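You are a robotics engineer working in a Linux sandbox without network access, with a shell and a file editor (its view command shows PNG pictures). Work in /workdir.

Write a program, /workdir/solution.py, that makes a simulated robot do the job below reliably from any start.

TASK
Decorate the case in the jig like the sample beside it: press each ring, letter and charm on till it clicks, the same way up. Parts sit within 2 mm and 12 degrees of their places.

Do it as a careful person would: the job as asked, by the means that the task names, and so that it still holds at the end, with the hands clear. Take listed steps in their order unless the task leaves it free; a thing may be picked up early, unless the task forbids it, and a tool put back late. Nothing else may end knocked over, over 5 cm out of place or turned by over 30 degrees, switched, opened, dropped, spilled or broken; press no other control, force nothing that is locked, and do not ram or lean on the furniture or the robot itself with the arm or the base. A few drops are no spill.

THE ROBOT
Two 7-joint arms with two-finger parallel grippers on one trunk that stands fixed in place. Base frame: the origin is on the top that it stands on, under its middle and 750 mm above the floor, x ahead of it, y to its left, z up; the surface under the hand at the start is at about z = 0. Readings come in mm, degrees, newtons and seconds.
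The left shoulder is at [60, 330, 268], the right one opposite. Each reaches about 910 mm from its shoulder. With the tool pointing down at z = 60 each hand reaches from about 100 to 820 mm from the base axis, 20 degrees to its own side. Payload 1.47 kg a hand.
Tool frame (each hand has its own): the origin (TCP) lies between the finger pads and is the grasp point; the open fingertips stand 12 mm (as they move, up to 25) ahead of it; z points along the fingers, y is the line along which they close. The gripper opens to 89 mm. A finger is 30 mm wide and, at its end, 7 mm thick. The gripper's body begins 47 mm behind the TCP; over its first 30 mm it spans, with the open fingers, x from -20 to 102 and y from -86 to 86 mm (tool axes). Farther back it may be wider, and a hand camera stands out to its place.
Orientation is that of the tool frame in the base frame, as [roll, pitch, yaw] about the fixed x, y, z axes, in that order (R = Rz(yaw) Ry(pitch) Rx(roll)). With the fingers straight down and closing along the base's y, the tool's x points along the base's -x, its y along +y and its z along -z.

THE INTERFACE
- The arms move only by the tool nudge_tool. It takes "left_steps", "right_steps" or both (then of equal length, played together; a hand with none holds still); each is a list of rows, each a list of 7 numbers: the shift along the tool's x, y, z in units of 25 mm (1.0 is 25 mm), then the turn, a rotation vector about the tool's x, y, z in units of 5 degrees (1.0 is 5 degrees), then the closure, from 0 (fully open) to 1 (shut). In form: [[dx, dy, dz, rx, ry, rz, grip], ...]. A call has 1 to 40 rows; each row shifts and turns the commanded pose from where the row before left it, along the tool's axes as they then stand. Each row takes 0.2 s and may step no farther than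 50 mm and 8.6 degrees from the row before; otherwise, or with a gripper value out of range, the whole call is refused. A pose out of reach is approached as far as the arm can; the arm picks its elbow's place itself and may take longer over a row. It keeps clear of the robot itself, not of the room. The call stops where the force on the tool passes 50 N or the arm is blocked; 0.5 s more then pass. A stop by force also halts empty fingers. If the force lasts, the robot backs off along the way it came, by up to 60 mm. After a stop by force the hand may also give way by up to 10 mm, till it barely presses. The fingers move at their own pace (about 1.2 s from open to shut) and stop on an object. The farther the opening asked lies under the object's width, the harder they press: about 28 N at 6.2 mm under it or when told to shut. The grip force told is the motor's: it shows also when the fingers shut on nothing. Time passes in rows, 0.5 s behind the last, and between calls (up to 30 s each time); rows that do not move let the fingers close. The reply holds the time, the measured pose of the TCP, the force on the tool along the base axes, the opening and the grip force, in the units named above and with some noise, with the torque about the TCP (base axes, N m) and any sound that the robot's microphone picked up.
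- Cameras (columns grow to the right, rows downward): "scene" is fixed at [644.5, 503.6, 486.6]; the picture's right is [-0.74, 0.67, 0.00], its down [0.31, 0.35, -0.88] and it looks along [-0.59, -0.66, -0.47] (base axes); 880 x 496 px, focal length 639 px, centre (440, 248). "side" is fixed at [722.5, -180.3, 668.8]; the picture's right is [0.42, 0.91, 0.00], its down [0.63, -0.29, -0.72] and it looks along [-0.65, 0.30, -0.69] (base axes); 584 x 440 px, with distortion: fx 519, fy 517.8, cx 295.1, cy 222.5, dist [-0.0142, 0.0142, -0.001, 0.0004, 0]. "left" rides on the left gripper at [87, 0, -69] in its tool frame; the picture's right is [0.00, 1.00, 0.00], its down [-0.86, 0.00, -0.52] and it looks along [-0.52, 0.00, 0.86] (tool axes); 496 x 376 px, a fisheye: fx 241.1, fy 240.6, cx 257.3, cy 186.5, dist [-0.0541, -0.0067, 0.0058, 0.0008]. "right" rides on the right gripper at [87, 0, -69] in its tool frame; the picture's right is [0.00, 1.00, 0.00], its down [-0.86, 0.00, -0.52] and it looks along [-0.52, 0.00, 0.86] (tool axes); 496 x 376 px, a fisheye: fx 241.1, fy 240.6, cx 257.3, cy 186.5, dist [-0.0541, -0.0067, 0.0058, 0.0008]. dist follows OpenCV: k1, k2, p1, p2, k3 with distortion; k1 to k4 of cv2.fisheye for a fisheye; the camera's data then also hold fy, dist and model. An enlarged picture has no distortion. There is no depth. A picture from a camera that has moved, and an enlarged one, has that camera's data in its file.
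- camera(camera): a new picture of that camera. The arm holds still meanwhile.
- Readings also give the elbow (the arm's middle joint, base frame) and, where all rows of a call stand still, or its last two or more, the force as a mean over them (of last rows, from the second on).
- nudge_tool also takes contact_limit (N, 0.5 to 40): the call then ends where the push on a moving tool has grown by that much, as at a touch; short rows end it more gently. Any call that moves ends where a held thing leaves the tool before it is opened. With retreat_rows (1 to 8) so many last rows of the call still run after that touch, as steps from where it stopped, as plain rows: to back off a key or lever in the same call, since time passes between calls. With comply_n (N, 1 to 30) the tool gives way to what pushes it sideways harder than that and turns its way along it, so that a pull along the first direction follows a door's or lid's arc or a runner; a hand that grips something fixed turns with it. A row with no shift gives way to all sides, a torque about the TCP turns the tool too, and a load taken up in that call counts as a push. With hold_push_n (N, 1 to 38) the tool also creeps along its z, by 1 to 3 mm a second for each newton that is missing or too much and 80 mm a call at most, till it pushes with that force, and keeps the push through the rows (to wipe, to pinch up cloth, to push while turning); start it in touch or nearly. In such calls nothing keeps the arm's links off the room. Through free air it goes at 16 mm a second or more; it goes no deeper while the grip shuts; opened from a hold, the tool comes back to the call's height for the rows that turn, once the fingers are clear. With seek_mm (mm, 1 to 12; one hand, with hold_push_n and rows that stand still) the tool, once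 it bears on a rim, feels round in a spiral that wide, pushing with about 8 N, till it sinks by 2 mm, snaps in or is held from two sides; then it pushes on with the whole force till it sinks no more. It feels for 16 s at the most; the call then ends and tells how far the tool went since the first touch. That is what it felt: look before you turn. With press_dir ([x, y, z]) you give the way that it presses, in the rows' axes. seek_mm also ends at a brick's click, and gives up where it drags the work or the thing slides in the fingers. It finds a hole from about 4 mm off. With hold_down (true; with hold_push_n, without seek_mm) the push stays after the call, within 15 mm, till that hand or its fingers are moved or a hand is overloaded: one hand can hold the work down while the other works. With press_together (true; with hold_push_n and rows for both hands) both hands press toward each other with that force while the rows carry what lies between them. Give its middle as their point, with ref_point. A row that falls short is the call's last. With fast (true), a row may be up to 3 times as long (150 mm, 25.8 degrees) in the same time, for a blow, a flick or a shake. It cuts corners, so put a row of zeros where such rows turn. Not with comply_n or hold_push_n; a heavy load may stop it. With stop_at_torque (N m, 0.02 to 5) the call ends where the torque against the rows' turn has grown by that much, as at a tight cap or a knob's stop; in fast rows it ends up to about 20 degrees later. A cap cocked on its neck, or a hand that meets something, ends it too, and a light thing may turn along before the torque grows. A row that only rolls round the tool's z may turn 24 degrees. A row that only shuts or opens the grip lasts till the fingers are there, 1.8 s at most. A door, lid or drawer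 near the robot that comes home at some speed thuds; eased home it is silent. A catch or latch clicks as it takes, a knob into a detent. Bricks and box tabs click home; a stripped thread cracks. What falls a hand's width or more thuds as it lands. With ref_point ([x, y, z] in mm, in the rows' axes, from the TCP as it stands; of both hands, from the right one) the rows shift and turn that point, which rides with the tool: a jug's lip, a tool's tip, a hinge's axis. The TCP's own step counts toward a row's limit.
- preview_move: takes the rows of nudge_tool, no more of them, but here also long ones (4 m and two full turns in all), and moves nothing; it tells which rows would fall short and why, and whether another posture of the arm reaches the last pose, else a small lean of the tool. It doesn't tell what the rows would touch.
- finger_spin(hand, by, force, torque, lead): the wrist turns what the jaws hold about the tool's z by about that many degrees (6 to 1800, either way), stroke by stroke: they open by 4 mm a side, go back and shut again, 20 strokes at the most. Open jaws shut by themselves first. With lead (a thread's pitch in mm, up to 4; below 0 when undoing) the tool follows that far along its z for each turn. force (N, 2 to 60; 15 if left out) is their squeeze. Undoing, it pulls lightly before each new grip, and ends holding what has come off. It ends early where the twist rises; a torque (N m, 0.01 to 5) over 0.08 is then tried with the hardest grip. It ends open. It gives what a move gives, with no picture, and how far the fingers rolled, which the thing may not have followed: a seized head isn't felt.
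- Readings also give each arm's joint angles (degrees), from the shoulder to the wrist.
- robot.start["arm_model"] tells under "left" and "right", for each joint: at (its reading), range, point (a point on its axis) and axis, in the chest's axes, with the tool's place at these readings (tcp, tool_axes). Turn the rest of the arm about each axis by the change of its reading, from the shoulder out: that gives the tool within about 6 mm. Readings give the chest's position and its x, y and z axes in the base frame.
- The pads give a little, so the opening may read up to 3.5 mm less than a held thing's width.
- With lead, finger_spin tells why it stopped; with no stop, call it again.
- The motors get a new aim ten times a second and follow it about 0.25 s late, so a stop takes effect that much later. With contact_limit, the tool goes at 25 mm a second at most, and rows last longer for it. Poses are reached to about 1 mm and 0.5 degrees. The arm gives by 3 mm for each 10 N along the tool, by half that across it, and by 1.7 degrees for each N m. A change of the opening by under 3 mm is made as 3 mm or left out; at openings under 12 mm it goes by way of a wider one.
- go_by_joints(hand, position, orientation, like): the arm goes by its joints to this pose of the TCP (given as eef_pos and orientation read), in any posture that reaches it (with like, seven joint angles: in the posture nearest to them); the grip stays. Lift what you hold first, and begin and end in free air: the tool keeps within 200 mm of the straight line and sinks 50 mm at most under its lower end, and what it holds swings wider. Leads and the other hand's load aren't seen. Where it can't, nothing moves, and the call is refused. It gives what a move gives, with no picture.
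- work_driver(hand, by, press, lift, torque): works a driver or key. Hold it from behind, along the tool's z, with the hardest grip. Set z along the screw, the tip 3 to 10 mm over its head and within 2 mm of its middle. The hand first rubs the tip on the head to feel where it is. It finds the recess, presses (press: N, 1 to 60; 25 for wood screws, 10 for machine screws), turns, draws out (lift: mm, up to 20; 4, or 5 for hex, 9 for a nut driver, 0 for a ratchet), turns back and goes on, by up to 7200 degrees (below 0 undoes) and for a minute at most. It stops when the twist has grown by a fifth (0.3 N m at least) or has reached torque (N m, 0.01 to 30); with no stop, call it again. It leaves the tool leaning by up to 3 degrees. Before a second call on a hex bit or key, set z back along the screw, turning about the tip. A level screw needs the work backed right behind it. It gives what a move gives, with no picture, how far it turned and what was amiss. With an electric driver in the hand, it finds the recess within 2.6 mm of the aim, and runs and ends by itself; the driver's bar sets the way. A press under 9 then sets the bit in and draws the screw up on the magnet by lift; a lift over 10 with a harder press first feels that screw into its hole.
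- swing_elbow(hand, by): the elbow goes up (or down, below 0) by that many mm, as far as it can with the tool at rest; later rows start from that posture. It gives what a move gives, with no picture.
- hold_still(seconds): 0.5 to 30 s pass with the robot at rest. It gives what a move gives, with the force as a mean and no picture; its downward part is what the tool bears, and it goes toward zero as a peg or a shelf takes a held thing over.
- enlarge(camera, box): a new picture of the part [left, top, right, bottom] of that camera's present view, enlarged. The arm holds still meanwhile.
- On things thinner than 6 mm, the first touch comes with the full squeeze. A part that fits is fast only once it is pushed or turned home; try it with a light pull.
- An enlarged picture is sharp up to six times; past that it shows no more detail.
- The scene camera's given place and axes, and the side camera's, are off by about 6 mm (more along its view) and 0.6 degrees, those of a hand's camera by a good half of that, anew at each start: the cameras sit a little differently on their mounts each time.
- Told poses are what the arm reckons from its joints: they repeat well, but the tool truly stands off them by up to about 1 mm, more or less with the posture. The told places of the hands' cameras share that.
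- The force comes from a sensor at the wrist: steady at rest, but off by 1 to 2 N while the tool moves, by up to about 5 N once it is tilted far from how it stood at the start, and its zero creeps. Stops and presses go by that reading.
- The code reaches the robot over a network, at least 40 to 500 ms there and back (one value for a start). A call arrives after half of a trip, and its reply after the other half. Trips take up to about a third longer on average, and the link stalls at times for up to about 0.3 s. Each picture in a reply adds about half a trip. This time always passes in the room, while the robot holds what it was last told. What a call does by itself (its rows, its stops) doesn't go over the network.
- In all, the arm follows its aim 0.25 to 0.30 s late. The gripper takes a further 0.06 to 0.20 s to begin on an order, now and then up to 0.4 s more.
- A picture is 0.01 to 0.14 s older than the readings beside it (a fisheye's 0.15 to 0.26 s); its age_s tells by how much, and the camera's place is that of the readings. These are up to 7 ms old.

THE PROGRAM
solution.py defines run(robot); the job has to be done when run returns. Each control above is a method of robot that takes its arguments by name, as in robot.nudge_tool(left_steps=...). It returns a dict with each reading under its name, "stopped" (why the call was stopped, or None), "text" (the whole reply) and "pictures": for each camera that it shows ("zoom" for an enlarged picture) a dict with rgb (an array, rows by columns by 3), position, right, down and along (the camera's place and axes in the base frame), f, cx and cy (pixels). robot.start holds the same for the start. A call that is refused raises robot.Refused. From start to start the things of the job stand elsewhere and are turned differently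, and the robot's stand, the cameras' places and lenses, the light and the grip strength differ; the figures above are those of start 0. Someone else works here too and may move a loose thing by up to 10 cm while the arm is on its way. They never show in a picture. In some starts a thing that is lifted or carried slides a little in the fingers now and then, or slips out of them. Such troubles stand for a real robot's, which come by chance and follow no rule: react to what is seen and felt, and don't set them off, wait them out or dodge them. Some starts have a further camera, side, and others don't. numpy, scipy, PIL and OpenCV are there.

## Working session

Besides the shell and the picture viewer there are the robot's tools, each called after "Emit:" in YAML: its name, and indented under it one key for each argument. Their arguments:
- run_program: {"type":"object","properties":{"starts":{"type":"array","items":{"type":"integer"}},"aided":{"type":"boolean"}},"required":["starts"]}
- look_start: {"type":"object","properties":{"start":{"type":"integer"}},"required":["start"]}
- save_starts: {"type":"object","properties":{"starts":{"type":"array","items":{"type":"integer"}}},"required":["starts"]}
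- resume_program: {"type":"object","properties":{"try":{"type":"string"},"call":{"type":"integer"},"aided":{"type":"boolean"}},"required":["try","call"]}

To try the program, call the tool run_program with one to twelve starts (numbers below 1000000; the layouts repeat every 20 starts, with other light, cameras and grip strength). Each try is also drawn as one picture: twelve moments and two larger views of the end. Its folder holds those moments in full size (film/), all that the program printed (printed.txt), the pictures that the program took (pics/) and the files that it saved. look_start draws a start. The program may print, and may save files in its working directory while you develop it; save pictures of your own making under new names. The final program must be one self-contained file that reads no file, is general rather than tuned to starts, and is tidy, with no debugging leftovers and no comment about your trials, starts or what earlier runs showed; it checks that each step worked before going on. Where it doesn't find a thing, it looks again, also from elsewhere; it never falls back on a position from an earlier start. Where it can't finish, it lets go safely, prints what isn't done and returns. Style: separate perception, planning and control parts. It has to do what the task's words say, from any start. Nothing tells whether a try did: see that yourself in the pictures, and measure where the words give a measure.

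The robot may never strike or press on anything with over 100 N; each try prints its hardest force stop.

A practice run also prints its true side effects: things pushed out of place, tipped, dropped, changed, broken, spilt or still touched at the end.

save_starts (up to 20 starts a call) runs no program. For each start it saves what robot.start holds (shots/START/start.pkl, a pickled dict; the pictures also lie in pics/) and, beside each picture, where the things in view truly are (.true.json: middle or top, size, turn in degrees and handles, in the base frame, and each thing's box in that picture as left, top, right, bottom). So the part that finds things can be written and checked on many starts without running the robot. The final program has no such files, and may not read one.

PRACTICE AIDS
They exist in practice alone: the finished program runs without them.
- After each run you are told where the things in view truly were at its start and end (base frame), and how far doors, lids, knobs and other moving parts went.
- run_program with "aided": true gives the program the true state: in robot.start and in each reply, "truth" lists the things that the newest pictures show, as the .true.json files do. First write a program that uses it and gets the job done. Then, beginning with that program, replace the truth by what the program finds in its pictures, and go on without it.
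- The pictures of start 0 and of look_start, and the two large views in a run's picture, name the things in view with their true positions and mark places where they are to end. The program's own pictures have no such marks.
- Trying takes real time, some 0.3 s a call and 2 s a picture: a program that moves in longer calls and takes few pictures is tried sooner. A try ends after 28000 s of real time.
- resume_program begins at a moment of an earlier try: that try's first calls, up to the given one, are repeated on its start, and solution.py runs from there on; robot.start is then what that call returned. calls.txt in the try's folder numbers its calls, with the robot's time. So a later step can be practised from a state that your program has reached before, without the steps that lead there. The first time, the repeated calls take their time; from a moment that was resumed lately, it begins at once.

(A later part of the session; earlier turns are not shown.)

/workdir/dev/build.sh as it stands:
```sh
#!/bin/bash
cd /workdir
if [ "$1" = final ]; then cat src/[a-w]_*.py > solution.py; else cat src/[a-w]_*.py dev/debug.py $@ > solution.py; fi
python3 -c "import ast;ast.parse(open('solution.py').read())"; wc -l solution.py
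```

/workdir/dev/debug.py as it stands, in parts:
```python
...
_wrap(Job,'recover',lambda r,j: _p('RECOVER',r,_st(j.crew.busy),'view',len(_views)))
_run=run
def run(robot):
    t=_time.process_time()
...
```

Emit:
run_program:
  starts: [1,2,3,14]
  aided: true

```text
start 1: the program crashed; ended at 9 s after 4 calls; force stops 0; side effects: none; picture: runs/014_start1/film.png
truly, at the start (base frame, mm): lens ring middle [321.0, 95.0, 29.0], turned -90.0 degrees; lens ring middle [271.0, 45.0, 29.0], turned -90.0 degrees; lens ring middle [371.0, -119.0, 29.0], turned -90.0 degrees; star charm middle [222.0, -119.0, 30.0], turned -90.0 degrees; gem charm middle [371.0, 95.0, 30.0], turned -90.0 degrees; red letter tile middle [271.0, -167.0, 30.0], turned -90.0 degrees; yellow letter tile middle [221.0, 95.0, 30.0], turned -90.0 degrees; yellow letter tile middle [321.0, -167.0, 30.0], turned -90.0 degrees; blue letter tile middle [371.0, 45.0, 30.0], turned -90.0 degrees; blue letter tile middle [271.0, -119.0, 30.0], turned -90.0 degrees; green letter tile middle [321.0, 45.0, 30.0], turned -90.0 degrees; orange letter tile middle [371.0, -167.0, 30.0], turned -90.0 degrees; heart charm middle [220.0, -167.0, 30.0], turned -90.0 degrees; finger ring holder middle [271.0, 95.0, 30.0], turned -90.0 degrees; flower charm middle [321.0, -119.0, 30.0], turned -90.0 degrees; sample case middle [321.0, -245.0, 15.0], turned -90.0 degrees
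truly, at the end (base frame, mm): lens ring middle [321.0, 95.0, 29.0], turned -90.0 degrees; lens ring middle [271.0, 45.0, 29.0], turned -90.0 degrees; lens ring middle [371.0, -119.0, 29.0], turned -90.0 degrees; star charm middle [222.0, -119.0, 30.0], turned -90.0 degrees; gem charm middle [371.0, 95.0, 30.0], turned -90.0 degrees; red letter tile middle [271.0, -167.0, 30.0], turned -90.0 degrees; yellow letter tile middle [221.0, 95.0, 30.0], turned -90.0 degrees; yellow letter tile middle [321.0, -167.0, 30.0], turned -90.0 degrees; blue letter tile middle [371.0, 45.0, 30.0], turned -90.0 degrees; blue letter tile middle [271.0, -119.0, 30.0], turned -90.0 degrees; green letter tile middle [321.0, 45.0, 30.0], turned -90.0 degrees; orange letter tile middle [371.0, -167.0, 30.0], turned -90.0 degrees; heart charm middle [220.0, -167.0, 30.0], turned -90.0 degrees; finger ring holder middle [271.0, 95.0, 30.0], turned -90.0 degrees; flower charm middle [321.0, -119.0, 30.0], turned -90.0 degrees; studded case middle [321.0, -38.0, 27.0], turned -90.0 degrees
cpu 0 views 0
Traceback (most recent call last):
  File "solution.py", line 1300, in run
    try: _run(robot)
         ~~~~^^^^^^^
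  File "solution.py", line 1238, in run
    job.prepare()
    ~~~~~~~~~~~^^
  File "solution.py", line 1076, in prepare
    self.scout.calibrate(arm)
    ~~~~~~~~~~~~~~~~~~~~^^^^^
  File "solution.py", line 1268, in g
    r=f(*a,**k); show(r,*a,**k); return r
  File "solution.py", line 901, in calibrate
    views.append(arm.look(middle, radius))
                 ~~~~~~~~^^^^^^^^^^^^^^^^
  File "solution.py", line 1261, in look
    _views.append(dict(hand=self.hand,point=np.array(point),t=self.reading['time'],truth=self.reading.get('truth'),tool=(self.tool.p,self.tool.R),mount=(self.mount.p,self.mount.R),pic=dict(rgb=cv2.imencode('.png',v.rgb)[1],position=v.told.p,right=v.told.R[:,0],down=v.told.R[:,1],along=v.told.R[:,2],f=v.focal[0],cx=v.centre[0]+.5,cy=v.centre[1]+.5)))
                                                              ~~~~~~~~~~~~^^^^^^^^
KeyError: 'time'

start 2: the program crashed; ended at 11 s after 4 calls; force stops 0; side effects: none; picture: runs/014_start2/film.png
truly, at the start (base frame, mm): lens ring middle [321.0, -55.0, 29.0], turned -90.0 degrees; lens ring middle [271.0, -105.0, 29.0], turned -90.0 degrees; lens ring middle [371.0, -269.0, 29.0], turned -90.0 degrees; star charm middle [222.0, -269.0, 30.0], turned -90.0 degrees; gem charm middle [371.0, -55.0, 30.0], turned -90.0 degrees; red letter tile middle [271.0, -317.0, 30.0], turned -90.0 degrees; yellow letter tile middle [221.0, -55.0, 30.0], turned -90.0 degrees; yellow letter tile middle [321.0, -317.0, 30.0], turned -90.0 degrees; blue letter tile middle [371.0, -105.0, 30.0], turned -90.0 degrees; blue letter tile middle [271.0, -269.0, 30.0], turned -90.0 degrees; green letter tile middle [321.0, -105.0, 30.0], turned -90.0 degrees; orange letter tile middle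 [371.0, -317.0, 30.0], turned -90.0 degrees; heart charm middle [220.0, -317.0, 30.0], turned -90.0 degrees; finger ring holder middle [271.0, -55.0, 30.0], turned -90.0 degrees; flower charm middle [321.0, -269.0, 30.0], turned -90.0 degrees; parcel scale tare button middle [514.0, -515.0, 19.0], slid to -0.0 (shut 0.0, open 2.0)
truly, at the end (base frame, mm): lens ring middle [321.0, -55.0, 29.0], turned -90.0 degrees; lens ring middle [271.0, -105.0, 29.0], turned -90.0 degrees; lens ring middle [371.0, -269.0, 29.0], turned -90.0 degrees; star charm middle [222.0, -269.0, 30.0], turned -90.0 degrees; gem charm middle [371.0, -55.0, 30.0], turned -90.0 degrees; red letter tile middle [271.0, -317.0, 30.0], turned -90.0 degrees; yellow letter tile middle [221.0, -55.0, 30.0], turned -90.0 degrees; yellow letter tile middle [321.0, -317.0, 30.0], turned -90.0 degrees; blue letter tile middle [371.0, -105.0, 30.0], turned -90.0 degrees; blue letter tile middle [271.0, -269.0, 30.0], turned -90.0 degrees; green letter tile middle [321.0, -105.0, 30.0], turned -90.0 degrees; orange letter tile middle [371.0, -317.0, 30.0], turned -90.0 degrees; heart charm middle [220.0, -317.0, 30.0], turned -90.0 degrees; finger ring holder middle [271.0, -55.0, 30.0], turned -90.0 degrees; flower charm middle [321.0, -269.0, 30.0], turned -90.0 degrees; studded case middle [321.0, -188.0, 27.0], turned -90.0 degrees
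truly, parts that move: parcel scale tare button slides from 0 (shut) to 2 (open) mm: -0 at the start, -0 to -0 on the way, -0 at the end
cpu 1 views 0
Traceback (most recent call last):
  File "solution.py", line 1300, in run
    try: _run(robot)
         ~~~~^^^^^^^
  File "solution.py", line 1238, in run
    job.prepare()
    ~~~~~~~~~~~^^
  File "solution.py", line 1076, in prepare
    self.scout.calibrate(arm)
    ~~~~~~~~~~~~~~~~~~~~^^^^^
  File "solution.py", line 1268, in g
    r=f(*a,**k); show(r,*a,**k); return r
  File "solution.py", line 901, in calibrate
    views.append(arm.look(middle, radius))
                 ~~~~~~~~^^^^^^^^^^^^^^^^
  File "solution.py", line 1261, in look
    _views.append(dict(hand=self.hand,point=np.array(point),t=self.reading['time'],truth=self.reading.get('truth'),tool=(self.tool.p,self.tool.R),mount=(self.mount.p,self.mount.R),pic=dict(rgb=cv2.imencode('.png',v.rgb)[1],position=v.told.p,right=v.told.R[:,0],down=v.told.R[:,1],along=v.told.R[:,2],f=v.focal[0],cx=v.centre[0]+.5,cy=v.centre[1]+.5)))
                                                              ~~~~~~~~~~~~^^^^^^^^
KeyError: 'time'

start 3: the program crashed; ended at 9 s after 4 calls; force stops 0; side effects: none; picture: runs/014_start3/film.png
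truly, at the start (base frame, mm): lens ring middle [271.0, -5.0, 29.0], turned -90.0 degrees; lens ring middle [221.0, -55.0, 29.0], turned -90.0 degrees; lens ring middle [321.0, -219.0, 29.0], turned -90.0 degrees; star charm middle [172.0, -219.0, 30.0], turned -90.0 degrees; gem charm middle [321.0, -5.0, 30.0], turned -90.0 degrees; red letter tile middle [221.0, -267.0, 30.0], turned -90.0 degrees; yellow letter tile middle [171.0, -5.0, 30.0], turned -90.0 degrees; yellow letter tile middle [271.0, -267.0, 30.0], turned -90.0 degrees; blue letter tile middle [321.0, -55.0, 30.0], turned -90.0 degrees; blue letter tile middle [221.0, -219.0, 30.0], turned -90.0 degrees; green letter tile middle [271.0, -55.0, 30.0], turned -90.0 degrees; orange letter tile middle [321.0, -267.0, 30.0], turned -90.0 degrees; heart charm middle [170.0, -267.0, 30.0], turned -90.0 degrees; finger ring holder middle [221.0, -5.0, 30.0], turned -90.0 degrees; flower charm middle [271.0, -219.0, 30.0], turned -90.0 degrees; print key middle [527.0, -28.0, 83.0], slid to -0.0 (shut 0.0, open 2.0)
truly, at the end (base frame, mm): lens ring middle [271.0, -5.0, 29.0], turned -90.0 degrees; lens ring middle [221.0, -55.0, 29.0], turned -90.0 degrees; lens ring middle [321.0, -219.0, 29.0], turned -90.0 degrees; star charm middle [172.0, -219.0, 30.0], turned -90.0 degrees; gem charm middle [321.0, -5.0, 30.0], turned -90.0 degrees; red letter tile middle [221.0, -267.0, 30.0], turned -90.0 degrees; yellow letter tile middle [171.0, -5.0, 30.0], turned -90.0 degrees; yellow letter tile middle [271.0, -267.0, 30.0], turned -90.0 degrees; blue letter tile middle [321.0, -55.0, 30.0], turned -90.0 degrees; blue letter tile middle [221.0, -219.0, 30.0], turned -90.0 degrees; green letter tile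 middle [271.0, -55.0, 30.0], turned -90.0 degrees; orange letter tile middle [321.0, -267.0, 30.0], turned -90.0 degrees; heart charm middle [170.0, -267.0, 30.0], turned -90.0 degrees; finger ring holder middle [221.0, -5.0, 30.0], turned -90.0 degrees; flower charm middle [271.0, -219.0, 30.0], turned -90.0 degrees; studded case middle [271.0, -138.0, 27.0], turned -90.0 degrees
truly, parts that move: print key slides from 0 (shut) to 2 (open) mm: -0 at the start, -0 to -0 on the way, -0 at the end
cpu 0 views 0
Traceback (most recent call last):
  File "solution.py", line 1300, in run
    try: _run(robot)
         ~~~~^^^^^^^
  File "solution.py", line 1238, in run
    job.prepare()
    ~~~~~~~~~~~^^
  File "solution.py", line 1076, in prepare
    self.scout.calibrate(arm)
    ~~~~~~~~~~~~~~~~~~~~^^^^^
  File "solution.py", line 1268, in g
    r=f(*a,**k); show(r,*a,**k); return r
  File "solution.py", line 901, in calibrate
    views.append(arm.look(middle, radius))
                 ~~~~~~~~^^^^^^^^^^^^^^^^
  File "solution.py", line 1261, in look
    _views.append(dict(hand=self.hand,point=np.array(point),t=self.reading['time'],truth=self.reading.get('truth'),tool=(self.tool.p,self.tool.R),mount=(self.mount.p,self.mount.R),pic=dict(rgb=cv2.imencode('.png',v.rgb)[1],position=v.told.p,right=v.told.R[:,0],down=v.told.R[:,1],along=v.told.R[:,2],f=v.focal[0],cx=v.centre[0]+.5,cy=v.centre[1]+.5)))
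                                                              ~~~~~~~~~~~~^^^^^^^^
KeyError: 'time'

start 14: the program crashed; ended at 16 s after 4 calls; force stops 0; side effects: none; picture: runs/014_start14/film.png
truly, at the start (base frame, mm): lens ring middle [321.0, 145.0, 29.0], turned -90.0 degrees; lens ring middle [271.0, 95.0, 29.0], turned -90.0 degrees; lens ring middle [371.0, -69.0, 29.0], turned -90.0 degrees; star charm middle [222.0, -69.0, 30.0], turned -90.0 degrees; gem charm middle [371.0, 145.0, 30.0], turned -90.0 degrees; red letter tile middle [271.0, -117.0, 30.0], turned -90.0 degrees; yellow letter tile middle [221.0, 145.0, 30.0], turned -90.0 degrees; yellow letter tile middle [321.0, -117.0, 30.0], turned -90.0 degrees; blue letter tile middle [371.0, 95.0, 30.0], turned -90.0 degrees; blue letter tile middle [271.0, -69.0, 30.0], turned -90.0 degrees; green letter tile middle [321.0, 95.0, 30.0], turned -90.0 degrees; orange letter tile middle [371.0, -117.0, 30.0], turned -90.0 degrees; heart charm middle [220.0, -117.0, 30.0], turned -90.0 degrees; finger ring holder middle [271.0, 145.0, 30.0], turned -90.0 degrees; flower charm middle [321.0, -69.0, 30.0], turned -90.0 degrees; curing lamp start key middle [545.0, -62.0, 63.0], slid to -0.0 (shut 0.0, open 2.0)
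truly, at the end (base frame, mm): lens ring middle [321.0, 145.0, 29.0], turned -90.0 degrees; lens ring middle [271.0, 95.0, 29.0], turned -90.0 degrees; lens ring middle [371.0, -69.0, 29.0], turned -90.0 degrees; star charm middle [222.0, -69.0, 30.0], turned -90.0 degrees; gem charm middle [371.0, 145.0, 30.0], turned -90.0 degrees; red letter tile middle [271.0, -117.0, 30.0], turned -90.0 degrees; yellow letter tile middle [221.0, 145.0, 30.0], turned -90.0 degrees; yellow letter tile middle [321.0, -117.0, 30.0], turned -90.0 degrees; blue letter tile middle [371.0, 95.0, 30.0], turned -90.0 degrees; blue letter tile middle [271.0, -69.0, 30.0], turned -90.0 degrees; green letter tile middle [321.0, 95.0, 30.0], turned -90.0 degrees; orange letter tile middle [371.0, -117.0, 30.0], turned -90.0 degrees; heart charm middle [220.0, -117.0, 30.0], turned -90.0 degrees; finger ring holder middle [271.0, 145.0, 30.0], turned -90.0 degrees; flower charm middle [321.0, -69.0, 30.0], turned -90.0 degrees; studded case middle [321.0, 12.0, 27.0], turned -90.0 degrees
truly, parts that move: curing lamp start key slides from 0 (shut) to 2 (open) mm: -0 at the start, -0 to -0 on the way, -0 at the end
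cpu 1 views 0
Traceback (most recent call last):
  File "solution.py", line 1300, in run
    try: _run(robot)
         ~~~~^^^^^^^
  File "solution.py", line 1238, in run
    job.prepare()
    ~~~~~~~~~~~^^
  File "solution.py", line 1076, in prepare
    self.scout.calibrate(arm)
    ~~~~~~~~~~~~~~~~~~~~^^^^^
  File "solution.py", line 1268, in g
    r=f(*a,**k); show(r,*a,**k); return r
  File "solution.py", line 901, in calibrate
    views.append(arm.look(middle, radius))
                 ~~~~~~~~^^^^^^^^^^^^^^^^
  File "solution.py", line 1261, in look
    _views.append(dict(hand=self.hand,point=np.array(point),t=self.reading['time'],truth=self.reading.get('truth'),tool=(self.tool.p,self.tool.R),mount=(self.mount.p,self.mount.R),pic=dict(rgb=cv2.imencode('.png',v.rgb)[1],position=v.told.p,right=v.told.R[:,0],down=v.told.R[:,1],along=v.told.R[:,2],f=v.focal[0],cx=v.centre[0]+.5,cy=v.centre[1]+.5)))
                                                              ~~~~~~~~~~~~^^^^^^^^
KeyError: 'time'
```

```bash
cd /workdir && python3 - <<'EOF'
s=open('dev/check.py').read().splitlines()
s=[l for l in s if 'unused local' not in l and "t is not top and t.get_type()" not in l]
open('dev/check.py','w').write('\n'.join(s)+'\n')
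s=open('dev/debug.py').read()
i=s.index('    _enl=robot.enlarge'); j=s.index('    try: _run(robot)')
s=s[:i]+s[j:].replace('_run(robot)','_run(_Proxy(robot))')
s=s.replace('_run=run\n','''class _Proxy:
    def __init__(self,r): self._r=r
    def __getattr__(self,n): return getattr(self._r,n)
    def enlarge(self,**k):
        r=self._r.enlarge(**k); _last['truth']=r.get('truth'); return r
_run=run
''')
open('dev/debug.py','w').write(s)
EOF
dev/build.sh
```

```text
unused globals []
long lines [749, 880]
1307 solution.py
```

Emit:
run_program:
  starts: [3]
  aided: true

```text
start 3: the program ran to its end; ended at 931 s after 704 calls; force stops 0; side effects: none; picture: runs/015_start3/film.png
truly, at the start (base frame, mm): lens ring middle [271.0, -5.0, 29.0], turned -90.0 degrees; lens ring middle [221.0, -55.0, 29.0], turned -90.0 degrees; lens ring middle [321.0, -219.0, 29.0], turned -90.0 degrees; star charm middle [172.0, -219.0, 30.0], turned -90.0 degrees; gem charm middle [321.0, -5.0, 30.0], turned -90.0 degrees; red letter tile middle [221.0, -267.0, 30.0], turned -90.0 degrees; yellow letter tile middle [171.0, -5.0, 30.0], turned -90.0 degrees; yellow letter tile middle [271.0, -267.0, 30.0], turned -90.0 degrees; blue letter tile middle [321.0, -55.0, 30.0], turned -90.0 degrees; blue letter tile middle [221.0, -219.0, 30.0], turned -90.0 degrees; green letter tile middle [271.0, -55.0, 30.0], turned -90.0 degrees; orange letter tile middle [321.0, -267.0, 30.0], turned -90.0 degrees; heart charm middle [170.0, -267.0, 30.0], turned -90.0 degrees; finger ring holder middle [221.0, -5.0, 30.0], turned -90.0 degrees; flower charm middle [271.0, -219.0, 30.0], turned -90.0 degrees; print key middle [527.0, -28.0, 83.0], slid to -0.0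 (shut 0.0, open 2.0)
truly, at the end (base frame, mm): lens ring middle [335.0, -117.0, 34.0], turned -90.0 degrees; lens ring middle [293.0, -116.0, 34.0], turned -90.0 degrees; lens ring middle [314.0, -117.0, 34.0], turned -90.0 degrees; star charm middle [334.0, -157.0, 34.0], turned -90.0 degrees; gem charm middle [301.0, -156.0, 35.0], turned -91.0 degrees; red letter tile middle [267.0, -111.0, 34.0], turned -90.0 degrees; yellow letter tile middle [267.0, -129.0, 34.0], turned -90.0 degrees; yellow letter tile middle [267.0, -147.0, 34.0], turned -90.0 degrees; blue letter tile middle [267.0, -165.0, 34.0], turned -90.0 degrees; blue letter tile middle [238.0, -120.0, 34.0], turned -90.0 degrees; green letter tile middle [238.0, -138.0, 34.0], turned -90.0 degrees; orange letter tile middle [238.0, -156.0, 34.0], turned -90.0 degrees; heart charm middle [207.0, -111.0, 34.0], turned -90.0 degrees; finger ring holder middle [207.0, -138.0, 35.0], turned -91.0 degrees; flower charm middle [207.0, -165.0, 34.0], turned -90.0 degrees; sealer arm middle [514.0, 350.0, 152.0], turned to -20.0 degrees (shut -20.0, open 0.0)
truly, parts that move: print key slides from 0 (shut) to 2 (open) mm: -0 at the start, -0 to -0 on the way, -0 at the end; sealer arm turns from -20 (shut) to 0 (open) degrees: -20 at the start, -20 to -20 on the way, -20 at the end; curing lamp start key slides from 0 (shut) to 2 (open) mm: -0 at the start, -0 to -0 on the way, -0 at the end
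.1   59.2] stopped in row 5 (left hand): the force on the tool changed by as much as was asked; the commanded pose now lies on the row's line, as far along as the tool got []
   ! left t863 F [-0.2, 0.0, 0.7] w 19.6  [ 334.6 -154.1   59.1] stopped in row 5 (left hand): the force on the tool changed by as much as was asked; the commanded pose now lies on the row's line, as far along as the tool got []
   ! left t870 F [-0.1, -0.7, 1.0] w 19.6  [ 332.8 -154.8   57.8] stopped in row 5 (left hand): the force on the tool changed by as much as was asked; the commanded pose now lies on the row's line, as far along as the tool got []
   ! left t872 F [-0.2, -0.3, 1.7] w 19.6  [ 333.4 -155.9   57.8] stopped in row 8 (left hand): the force on the tool changed by as much as was asked; the commanded pose now lies on the row's line, as far along as the tool got []
   ! left t875 F [-0.2, 0.5, 3.0] w 19.6  [ 333.  -155.6   57.7] stopped in row 11 (left hand): the force on the tool changed by as much as was asked; the commanded pose now lies on the row's line, as far along as the tool got []
   ! left t878 F [-0.7, 0.9, 3.7] w 19.6 CLICK [ 332.9 -155.4   56. ] stopped in row 14 (left hand): the force on the tool changed by as much as was asked; the commanded pose now lies on the row's line, as far along as the tool got []
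   ! left t908 F [-0.6, -0.1, 0.6] w 16.8  [ 301.4 -154.6   59.9] stopped in row 6 (left hand): the force on the tool changed by as much as was asked; the commanded pose now lies on the row's line, as far along as the tool got []
   ! left t915 F [-0.3, 0.3, 0.7] w 16.8  [ 300.9 -156.7   59. ] stopped in row 6 (left hand): the force on the tool changed by as much as was asked; the commanded pose now lies on the row's line, as far along as the tool got []
   ! left t918 F [-0.5, 0.4, 1.7] w 16.8  [ 301.3 -157.5   58.4] stopped in row 7 (left hand): the force on the tool changed by as much as was asked; the commanded pose now lies on the row's line, as far along as the tool got []
   ! left t920 F [-0.4, 1.1, 2.5] w 16.8  [ 300.6 -156.7   58.6] stopped in row 10 (left hand): the force on the tool changed by as much as was asked; the commanded pose now lies on the row's line, as far along as the tool got []
   ! left t923 F [-0.9, 0.8, 2.4] w 16.8 CLICK [ 300.9 -156.7   57.4] stopped in row 13 (left hand): the force on the tool changed by as much as was asked; the commanded pose now lies on the row's line, as far along as the tool got []
cpu 112 views 167
```

```bash
cd /workdir; grep -v '^   !' runs/015_start3/log.txt | cut -c1-200 | sed -n 20,130p
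```

```text
   gem         [ 25.67 -21.72] -0.6 [-0.2   0.37  1.18] 106
   star        [ 57.6  -21.63] -0.1 [-0.57  0.37  0.83] 61
inspect left [ 200. -240.   30.] t 178.1 view 66 ['letter[ 220.3 -266.4   37.2]', 'letter[ 220.5 -219.3   37.2]', 'heart[ 170.9 -266.4   36.5]', 'star[ 171.1 -218.9   36.3]', 'letter[ 269.9 -266.5   3
inspect left [200. -30.  30.] t 204.1 view 77 ['lens ring[220.5 -54.9  32. ]', 'letter[170.6  -4.7  33.6]', 'ring holder[220.8  -4.8  33.6]', 'lens ring[271.   -4.9  31.3]', 'letter[270.4 -54.9  34.1]
== the letter at (-37, -4) mm from the case's middle likeness 0.98 t 204
    stud [ 237.68 -138.4    30.4 ] view 77
    part [270.41 -54.91  34.08] (array([ 0.06, -0.48, -0.46]), np.float64(-0.2)) [('green letter tile', [271.0, -55.0, 30.0], -90.0, 0)]
    held [-0.08  0.   18.28] seen off [ 0.16 -0.12] at [270.76 -55.39  33.72] [('green letter tile', [271.0, -55.0, 30.0], -90.0, 0)] view 80
PICK the letter at (-37, -4) mm from the case's middle left yaw 90 dir 0 off 0 part [270.47 -55.39  33.62] -0.2 view 80 t231 F [0.0, 0.1, -0.1] w 14.8 
    held [-0.08  0.   18.28] seen off [-0.34 -0.07] at [ 237.1  -139.06   56.32] [('green letter tile', [238.0, -139.0, 52.0], -90.0, 1)] view 81
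      align [ 0.31 -0.42] -> [1.11 0.08] 3.1s
    touch 2.62 err [ 0.51 -0.32] t241 F [-0.2, 0.1, 0.3] w 14.8 
      align [ 0.31 -0.42] -> [ 0.61 -0.72] 3.1s
    touch 1.32 err [ 0.51 -0.52] t248 F [-0.2, 0.2, 0.6] w 14.8 
    press 16 [ 0.  -0.1  0. ] t249 F [-0.3, 0.8, 1.8] w 14.8 
    press 24 [-0.1  0.  -0.1] t252 F [-0.3, 1.3, 2.3] w 14.8 
    press 32 [-0.1 -0.2 -1.9] t255 F [-0.7, 1.7, 2.2] w 14.8 CLICK
== the ring holder at (-68, -3) mm from the case's middle likeness 0.92 t 259
    stud [ 206.8  -138.72   30.4 ] view 82
    part [220.81  -4.78  33.61] (array([-0.52, -0.38,  0.09]), np.float64(0.0)) [('finger ring holder', [221.0, -5.0, 30.0], -90.0, 0)]
    held [-0.23  0.   17.9 ] seen off [-0.08 -0.17] at [220.4   -4.64  33.9 ] [('finger ring holder', [221.0, -4.0, 30.0], -90.0, 0)] view 85
PICK the ring holder at (-68, -3) mm from the case's middle left yaw 180 dir 90 off 0 part [220.3   -5.16  33.7 ] -0.1 view 85 t274 F [0.0, -0.1, -0.1] w 26.9 CLICK
    held [-0.23  0.   17.9 ] seen off [ 0.16 -0.08] at [ 206.1  -138.97   56.7 ] [('finger ring holder', [207.0, -139.0, 53.0], -90.0, 0)] view 86
      align [ 0.16 -0.28] -> [ 0.16 -0.18] 3.1s
    touch 2.50 err [ 0.26 -0.38] t284 F [-0.1, 0.2, 0.7] w 26.9 
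      align [-0.33 -0.08] -> [-0.13 -0.08] 1.1s
    touch 1.50 err [0.27 0.12] t289 F [-0.2, 0.0, 0.1] w 26.9 
    press 16 [-0.1 -0.4 -0.2] t290 F [-0.3, 0.9, 1.9] w 26.9 
    press 24 [ 0.2 -0.1 -1.7] t293 F [-0.4, 1.2, 2.4] w 26.9 
    press 32 [-0.2 -0.1  0. ] t296 F [-0.5, 1.2, 2.9] w 26.9 
    press 40 [0. 0. 0.] t299 F [-0.3, 2.5, 5.0] w 26.9 
    press 24 [ 0.3  0.  -1.5] t310 F [-0.2, 0.7, 2.2] w 0.0 CLICK
inspect right [ 320. -240.   30.] t 328.1 view 94 ['lens ring[ 321.1 -219.4   31.8]', 'letter[ 321.1 -267.    34.8]', 'flower[ 271.1 -219.4   33.8]']
== the flower at (-68, -30) mm from the case's middle likeness 1.00 t 328
    stud [ 206.68 -165.28   30.4 ] view 94
    part [ 271.14 -219.39   33.81] (array([-0.93,  0.33, -0.28]), np.float64(-0.2)) [('flower charm', [271.0, -219.0, 30.0], -90.0, 0)]
    held [-6.59  0.   18.17] seen off [0.44 0.07] at [ 269.8  -219.3    33.43] [('flower charm', [271.0, -219.0, 30.0], -90.0, 0)] view 97
PICK the flower at (-68, -30) mm from the case's middle left yaw 120 dir 30 off -7 part [ 270.21 -219.06   33.53] -0.2 view 97 t357 F [-0.2, -0.1, 0.3] w 16.8 CLICK
    held [-6.59  0.   18.17] seen off [0.28 0.21] at [ 205.8  -164.8    56.63] [('flower charm', [207.0, -165.0, 53.0], -90.0, 0)] view 98
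      align [ 0.78 -0.16] -> [ 0.58 -0.26] 3.1s
    touch 2.13 err [ 0.68 -0.76] t367 F [-0.1, -0.2, 0.5] w 16.8 
      align [0.33 0.5 ] -> [0.53 0.5 ] 3.1s
    touch 0.93 err [0.43 0.1 ] t373 F [-0.4, 0.0, 0.9] w 16.8 
    press 16 [-0.1 -0.5 -0.1] t376 F [-0.6, 0.9, 2.1] w 16.8 
    press 24 [-0.3  0.2 -1.1] t378 F [-0.2, 0.6, 2.5] w 16.8 CLICK
== the letter at (-37, 14) mm from the case's middle likeness 0.99 t 381
    stud [ 237.18 -120.97   30.4 ] view 99
    part [ 220.47 -219.32   37.21] (array([-0.16, -0.01, -3.1 ]), np.float64(0.1)) [('blue letter tile', [221.0, -219.0, 30.0], -90.0, 0)]
    held [ 7.76  0.   18.07] seen off [0.07 0.09] at [ 220.39 -220.03   34.52] [('blue letter tile', [221.0, -219.0, 30.0], -90.0, 0)] view 102
PICK the letter at (-37, 14) mm from the case's middle left yaw 90 dir 0 off 7 part [ 220.31 -219.33   34.11] 0.1 view 102 t396 F [-0.3, -0.2, 0.2] w 14.8 CLICK
    held [ 7.76  0.   18.07] seen off [-0.29  0.  ] at [ 237.29 -120.83   56.62] [('blue letter tile', [238.0, -120.0, 52.0], -90.0, 0)] view 103
      align [-0.08  0.31] -> [-0.08 -0.09] 2.0s
    touch 3.03 err [-0.18  0.01] t404 F [0.0, -0.1, 0.7] w 14.8 
      align [0.22 0.51] -> [0.32 0.71] 3.1s
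    touch 1.73 err [ 0.62 -0.09] t411 F [-0.2, 0.1, 1.3] w 14.8 
    press 16 [ 0.1 -0.8  0. ] t413 F [-0.3, 0.4, 2.1] w 14.8 
    press 24 [-0.1  0.4 -1.2] t415 F [-0.5, 0.6, 2.3] w 14.8 CLICK
== the letter at (-8, -13) mm from the case's middle likeness 0.94 t 418
    stud [ 266.18 -147.64   30.4 ] view 104
    part [ 269.93 -266.47   36.07] (array([ 0.32, -1.12, -1.72]), np.float64(-0.2)) [('yellow letter tile', [271.0, -267.0, 30.0], -90.0, 0)]
    held [-0.01  0.   18.14] seen off [ 0.54 -0.17] at [ 270.46 -267.49   34.36] [('yellow letter tile', [271.0, -267.0, 30.0], -90.0, 0)] view 107
PICK the letter at (-8, -13) mm from the case's middle left yaw 90 dir 0 off 0 part [ 270.25 -267.58   34.35] -0.2 view 107 t432 F [-0.1, -0.1, 0.1] w 14.8 CLICK
    held [-0.01  0.   18.14] seen off [ 1.08 -0.2 ] at [ 265.77 -147.52   56.76] [('yellow letter tile', [266.0, -147.0, 52.0], -90.0, 1)] view 108
      align [ 0.12 -0.45] -> [ 0.12 -0.15] 3.0s
    touch 3.26 err [ 0.22 -0.35] t441 F [-0.2, -0.1, 0.6] w 14.8 
      align [ 0.72 -0.55] -> [ 0.42 -0.65] 3.1s
    touch 1.96 err [ 0.52 -0.55] t448 F [-0.1, -0.1, 0.8] w 14.8 
    press 16 [ 0.  -0.1  0. ] t450 F [-0.6, 0.4, 2.1] w 14.8 
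    press 24 [ 0.   0.4 -1.2] t453 F [-0.4, 0.4, 1.8] w 14.8 CLICK
inspect left [320. -30.  30.] t 473.3 view 117 ['letter[320.4 -54.9  34. ]', 'gem[320.6  -5.1  34.7]', 'None[273. -55.  30.]']
== the letter at (-8, -31) mm from the case's middle likeness 0.99 t 473
    stud [ 266.58 -165.48   30.4 ] view 117
    part [320.4  -54.89  33.99] (array([ 0.13, -0.45, -0.39]), np.float64(-0.1)) [('blue letter tile', [321.0, -55.0, 30.0], -90.0, 0)]
    held [-7.09  0.   18.88] seen off [ 0.19 -0.25] at [320.52 -55.34  33.61] [('blue letter tile', [321.0, -55.0, 30.0], -90.0, 0)] view 120
PICK the letter at (-8, -31) mm from the case's middle left yaw 90 dir 0 off -7 part [320.54 -55.34  33.61] -0.1 view 120 t490 F [-0.2, -0.2, 0.2] w 14.8 CLICK
    held [-7.09  0.   18.88] seen off [ 0.15 -0.2 ] at [ 265.42 -165.84   56.31] [('blue letter tile', [266.0, -166.0, 53.0], -90.0, 0)] view 121
      align [ 0.03 -0.22] -> [ 0.03 -0.22] 0.0s
    touch 2.42 err [ 0.23 -0.62] t496 F [-0.1, -0.1, 0.7] w 14.8 
      align [ 0.03 -0.92] -> [0.23 0.78] 3.1s
    touch 1.22 err [ 0.53 -0.22] t503 F [-0.4, -0.1, 0.7] w 14.8 
    press 16 [ 0.1 -0.2 -0.1] t505 F [-0.7, 0.5, 2.0] w 14.8 
    press 24 [ 0.  -0.2  0. ] t508 F [-0.7, 0.8, 2.1] w 14.8 
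    press 32 [-0.2  0.1 -0.1] t511 F [-1.0, 1.6, 3.6] w 14.8 
    press 40 [-0.6  0.  -1.3] t514 F [-1.4, 2.3, 4.7] w 14.8 CLICK
== the letter at (-8, 5) mm from the case's middle likeness 0.98 t 519
    stud [ 266.47 -129.83   30.4 ] view 122
    part [170.61  -4.68  33.63] (array([ 0.07, -0.47,  0.28]), np.float64(-0.2)) [('yellow letter tile', [171.0, -5.0, 30.0], -90.0, 0)]
    held [ 6.74  0.   18.59] seen off [ 0.69 -0.12] at [170.58  -5.04  33.91] [('yellow letter tile', [171.0, -5.0, 30.0], -90.0, 0)] view 125
PICK the letter at (-8, 5) mm from the case's middle left yaw 90 dir 0 off 7 part [170.68  -5.14  33.91] -0.2 view 125 t534 F [-0.2, -0.1, 0.4] w 14.8 CLICK
    held [ 6.74  0.   18.59] seen off [ 0.31 -0.18] at [ 266.08 -129.84   56.51] [('yellow letter tile', [267.0, -130.0, 53.0], -90.0, 0)] view 126
      align [ 0.12 -0.02] -> [ 0.12 -0.02] 0.0s
    touch 2.61 err [ 0.32 -0.22] t541 F [-0.1, 0.1, 1.0] w 14.8 
      align [ 0.52 -0.32] -> [-0.28 -0.82] 3.0s
    touch 1.71 err [-0.08 -0.22] t548 F [-0.2, 0.0, 0.5] w 14.8 
    press 16 [-0.1  0.1  0. ] t550 F [-0.7, 0.8, 1.2] w 14.8 
    press 24 [ 0.3  0.2 -1.2] t552 F [-0.9, 1.0, -0.2] w 14.8 CLICK
== the letter at (-8, 23) mm from the case's middle likeness 0.98 t 555
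    stud [ 267.36 -111.84   30.3 ] view 127
    part [ 220.32 -266.38   37.19] (array([ 1.21, -0.87, -2.79]), np.float64(-0.0)) [('red letter tile', [221.0, -267.0, 30.0], -90.0, 0)]
    held [ 6.78  0.   17.99] seen off [ 0.47 -0.09] at [ 221.93 -267.28   34.41] [('red letter tile', [222.0, -267.0, 30.0], -90.0, 1)] view 130
PICK the letter at (-8, 23) mm from the case's middle right yaw 90 dir 0 off 7 part [ 221.53 -267.25   34.4 ] -0.0 view 130 t578 F [0.4, 0.1, 0.4] w 14.8 
    held [ 6.78  0.   17.99] seen off [0.21 0.23] at [ 267.73 -111.55   57.5 ] [('red letter tile', [268.0, -112.0, 53.0], -90.0, 1)] view 131
      align [-0.96 -0.24] -> [0.14 0.16] 2.0s
    touch 2.91 err [1.14 0.56] t588 F [2.7, 0.7, 0.4] w 14.8 
      align [-1.06 -0.24] -> [ 0.34 -0.14] 3.2s
    touch 1.91 err [ 0.34 -0.04] t594 F [0.2, 0.1, 1.6] w 14.8 
    press 16 [ 0.   0.8 -0.3] t596 F [-0.2, -0.2, 3.4] w 14.8 
    press 24 [-0.1  0.5 -1.1] t598 F [0.0, -0.2, 3.1] w 14.8 CLICK
== the letter at (-37, -22) mm from the case's middle likeness 1.00 t 600
    stud [ 237.75 -156.34   30.3 ] view 132
    part [ 321.08 -267.02   34.77] (array([ 0.21, -0.07, -1.03]), np.float64(0.0)) [('orange letter tile', [321.0, -267.0, 30.0], -90.0, 0)]
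```

```bash
cd /workdir && grep -v '^   !' runs/015_start3/log.txt | cut -c1-160 | sed -n '131,$p' | grep -v 'held\|stud \|PICK'; head -5 runs/015_start3/log.txt | cut -c1-200; cat dev/e4.py | head -60
```

```text
      align [0.44 0.21] -> [-0.46  1.01] 3.1s
    touch 2.66 err [-0.46  0.61] t628 F [0.7, -0.3, 1.2] w 14.8 
      align [0.74 0.11] -> [-0.96 -0.29] 3.1s
    touch 1.26 err [-0.46  0.11] t635 F [0.6, 0.0, 1.4] w 14.8 
    press 16 [ 0.4  0.4 -1.2] t637 F [0.4, -0.2, 1.9] w 14.8 CLICK
== the heart at (-68, 24) mm from the case's middle likeness 0.98 t 640
    part [ 170.93 -266.37   36.5 ] (array([-0.75, -0.79, -2.85]), np.float64(-0.1)) [('heart charm', [171.0, -267.0, 30.0], -90.0, 0)]
      align [ 0.4  -0.37] -> [-0.2   0.83] 3.1s
    touch 2.54 err [-0.1   0.33] t676 F [-0.3, -0.1, 0.9] w 16.3 
      align [1.1  0.42] -> [ 0.6  -0.58] 3.1s
    touch 1.34 err [ 0.3  -0.38] t682 F [-0.4, -0.2, 0.9] w 16.3 
    press 16 [ 0.5 -1.  -0.3] t684 F [-0.3, 0.4, 2.5] w 16.3 
    press 24 [-0.1  0.  -0.1] t687 F [-0.4, 0.8, 3.1] w 16.3 
    press 32 [ 0.   0.1 -1.7] t689 F [-0.9, 1.7, 3.7] w 16.8 CLICK
== the lens ring at (18, 18) mm from the case's middle likeness 0.98 t 692
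    part [220.48 -54.95  31.99] (array([ 0.27, -0.36,  0.52]), np.float64(0.0)) [('lens ring', [221.0, -55.0, 29.0], -90.0, 0)]
      align [0.32 0.45] -> [0.42 0.15] 3.1s
    touch 3.50 err [ 0.22 -0.05] t716 F [-0.2, -0.1, 0.4] w 17.7 
      align [-0.37  0.55] -> [-0.67  0.55] 3.1s
    touch 2.20 err [-0.17 -0.65] t723 F [-0.2, -0.2, 1.1] w 17.7 
    press 16 [0.2 0.2 0. ] t726 F [0.4, -0.3, 1.9] w 17.7 
    press 24 [-0.1  0.  -1.3] t728 F [0.0, 0.0, 2.1] w 17.7 CLICK
== the lens ring at (39, 18) mm from the case's middle likeness 0.98 t 731
    part [ 321.15 -219.36   31.81] (array([0.01, 0.53, 0.69]), np.float64(0.0)) [('lens ring', [321.0, -219.0, 29.0], -90.0, 0)]
      align [ 0.52 -0.23] -> [-1.08 -0.23] 3.1s
    touch 3.40 err [-0.38 -0.23] t762 F [0.2, -0.5, 0.8] w 17.7 
      align [ 0.51 -0.43] -> [ 0.21 -0.53] 3.3s
    touch 2.00 err [0.81 0.47] t769 F [0.3, -0.2, 0.6] w 17.7 
    press 16 [ 0.1  0.  -0.1] t770 F [-0.2, -1.0, 2.3] w 17.7 
    press 24 [-0.4 -0.4 -0.9] t772 F [0.3, -0.4, 0.1] w 17.7 CLICK
== the lens ring at (60, 18) mm from the case's middle likeness 0.97 t 775
    part [270.99  -4.91  31.25] (array([-0.09,  0.01,  0.54]), np.float64(0.0)) [('lens ring', [271.0, -5.0, 29.0], -90.0, 0)]
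      align [-0.31  0.11] -> [-0.21  0.01] 3.1s
    touch 2.69 err [-0.31  0.11] t798 F [0.0, -0.3, 0.9] w 17.7 
      align [ 0.79 -0.09] -> [0.29 0.41] 3.1s
    touch 1.29 err [-0.21  0.21] t805 F [0.1, -0.5, 1.4] w 17.7 
    press 16 [ 0.7 -0.2 -0.1] t806 F [-0.8, -1.4, 3.7] w 17.7 
    press 24 [-0.3 -0.1 -1.2] t808 F [-1.4, -2.5, 4.7] w 17.7 CLICK
== the star at (58, -22) mm from the case's middle likeness 0.99 t 811
    part [ 171.05 -218.94   36.27] (array([-0.54, -0.2 , -3.02]), np.float64(-0.1)) [('star charm', [172.0, -219.0, 30.0], -90.0, 0)]
      align [ 0.17 -0.51] -> [-0.63  0.29] 3.1s
    touch 1.75 err [-0.03 -0.41] t842 F [0.0, -0.2, 0.3] w 19.6 
      align [ 0.61 -0.94] -> [-0.39 -0.74] 3.1s
    touch -inf err [-0.09 -0.64] t849 F [-1.0, 1.0, 3.7] w 19.6 
      align [ 0.11 -0.94] -> [0.81 0.06] 3.1s
    touch 1.85 err [ 0.81 -0.14] t856 F [-0.3, -0.2, 0.0] w 19.6 
      align [ 1.71 -1.45] -> [0.11 0.35] 3.0s
    touch 1.75 err [ 0.71 -0.35] t863 F [-0.2, 0.0, 0.7] w 19.6 
      align [ 1.91 -2.05] -> [ 0.71 -0.25] 3.1s
    touch 0.45 err [ 0.31 -1.05] t870 F [-0.1, -0.7, 1.0] w 19.6 
    press 16 [ 0.6 -1.1  0. ] t872 F [-0.2, -0.3, 1.7] w 19.6 
    press 24 [-0.4  0.3 -0.1] t875 F [-0.2, 0.5, 3.0] w 19.6 
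    press 32 [-0.1  0.2 -1.7] t878 F [-0.7, 0.9, 3.7] w 19.6 CLICK
== the gem at (26, -22) mm from the case's middle likeness 0.98 t 882
    part [320.58  -5.13  34.66] (array([ 0.08, -0.4 , -0.2 ]), np.float64(-0.1)) [('gem charm', [321.0, -5.0, 30.0], -90.0, 0)]
      align [ 0.42 -0.39] -> [-0.28  0.51] 3.1s
    touch 3.06 err [ 0.12 -0.49] t908 F [-0.6, -0.1, 0.6] w 16.8 
      align [ 0.65 -0.78] -> [0.05 0.32] 3.0s
    touch 2.16 err [0.35 0.02] t915 F [-0.3, 0.3, 0.7] w 16.8 
    press 16 [ 0.4 -0.8 -0.6] t918 F [-0.5, 0.4, 1.7] w 16.8 
    press 24 [-0.7  0.8  0.2] t920 F [-0.4, 1.1, 2.5] w 16.8 
    press 32 [ 0.3  0.  -1.2] t923 F [-0.9, 0.8, 2.4] w 16.8 CLICK
mount 12 (array([-4.62,  2.49,  1.41]), array([-0.27, -0.18,  0.07]), 15, np.float64(40.0), np.float64(0.13))
   ! left t50 F [-0.3, 0.3, 1.0] w 0.0  [ 318.  -141.1   55. ] stopped in row 19 (left hand): the force on the tool changed by as much as was asked; the commanded pose now lies on the row's line, as f
calibrated left 30.4 t 51.2
mount 12 (array([0.36, 2.97, 2.97]), array([-0.04,  0.28, -0.1 ]), 15, np.float64(35.1), np.float64(0.16))
calibrated right 30.3 t 102.5

def run(robot):
    b = Bot(robot)
    b.move('left', [300, 330, 300], DOWN, 'park')
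    h='right'
    RX = rz(-90) @ DOWN; RY = DOWN
    def zoom(name):
        rep=robot.enlarge(camera=h, box=[207,170,307,270]); b.keep(name,rep)
        print('   truth',[(t['name'][:6],t['centre'],t['yaw'],t['tilt']) for t in rep.get('truth',[]) if abs(t['centre'][0]-b.pose(h)[0][0])<12 and abs(t['centre'][1]-b.pose(h)[0][1])<12])
    def rel(d,tag,n=1,**kw):
        R=b.pose(h)[1]
        return b.nudge(h,[[*[float(v) for v in R.T@np.array(d)/25/n],0,0,0,b.grip[h]]]*n,tag,**kw)
    def fine(p,tag):
        for k in range(3):
            e=np.array(p)-b.pose(h)[0]
            if np.abs(e[:2]).max()<0.25: break
            rel(e,tag)
    def go(p,R,tag,**kw):
        b.cmd[h]=b.pose(h); b.move(h,p,R,tag,**kw)
    def pick(src,w,R,name,z=53):
        go([*src,85], R, name, grip=1-(w+10)/89)
        go([*src,z], R, 'down', step=10)
        fine([*src,z],'fine')
        b.still(h,1,grip=1.0,tag='shut')
        go([*src,80], R, 'lift', step=10)
        zoom(name+'_c')
    jobs=[('star',(222,-69),(383,-6),20,RX,dict(hold_push_n=30)),
          ('heart',(220,-117),(257,39),17,RX,dict(hold_push_n=30,comply_n=1)),
          ('flower',(321,-69),(257,-15),17,RY,dict(hold_push_n=30,comply_n=3)),
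          ('gem',(371,145),(351,-6),17,RX,None),
          ('holder',(271,145),(257,12),27,RX,None),
          ('ring',(371,-69),(364,34),18,RY,None)]
    for name,src,dst,w,R,kw in jobs:
        if name=='star': src=(221,-69)
        if name=='heart': src=(221,-117)
        pick(src,w,R,name,53 if name!='ring' else 52.5)
        go([*dst,80], R, 'carry')
        go([*dst,63], R, 'down', step=10)
        fine([*dst,63],'fine')
        zoom(name+'_d')
        rel([0,0,-8],'touch',n=8,contact_limit=4)
        if kw: b.still(h,10,tag='push',**kw)
        else: rel([0,0,-15],'push',n=10,contact_limit=26)
        for k in range(4):
            F=np.array(b.last[h+'_contact_force'])
            if np.linalg.norm(F)<2.5: break
            rel(F*[0.15,0.15,0.4],'unload')
        zoom(name+'_e')
        b.still(h,1,grip=1-(w+5)/89,tag='open')
        rel([0,0,3],'up')
        rel([0,0,20],'up',n=2)
        zoom(name+'_f')
    robot.enlarge(camera='scene', box=[280,300,440,420])
```

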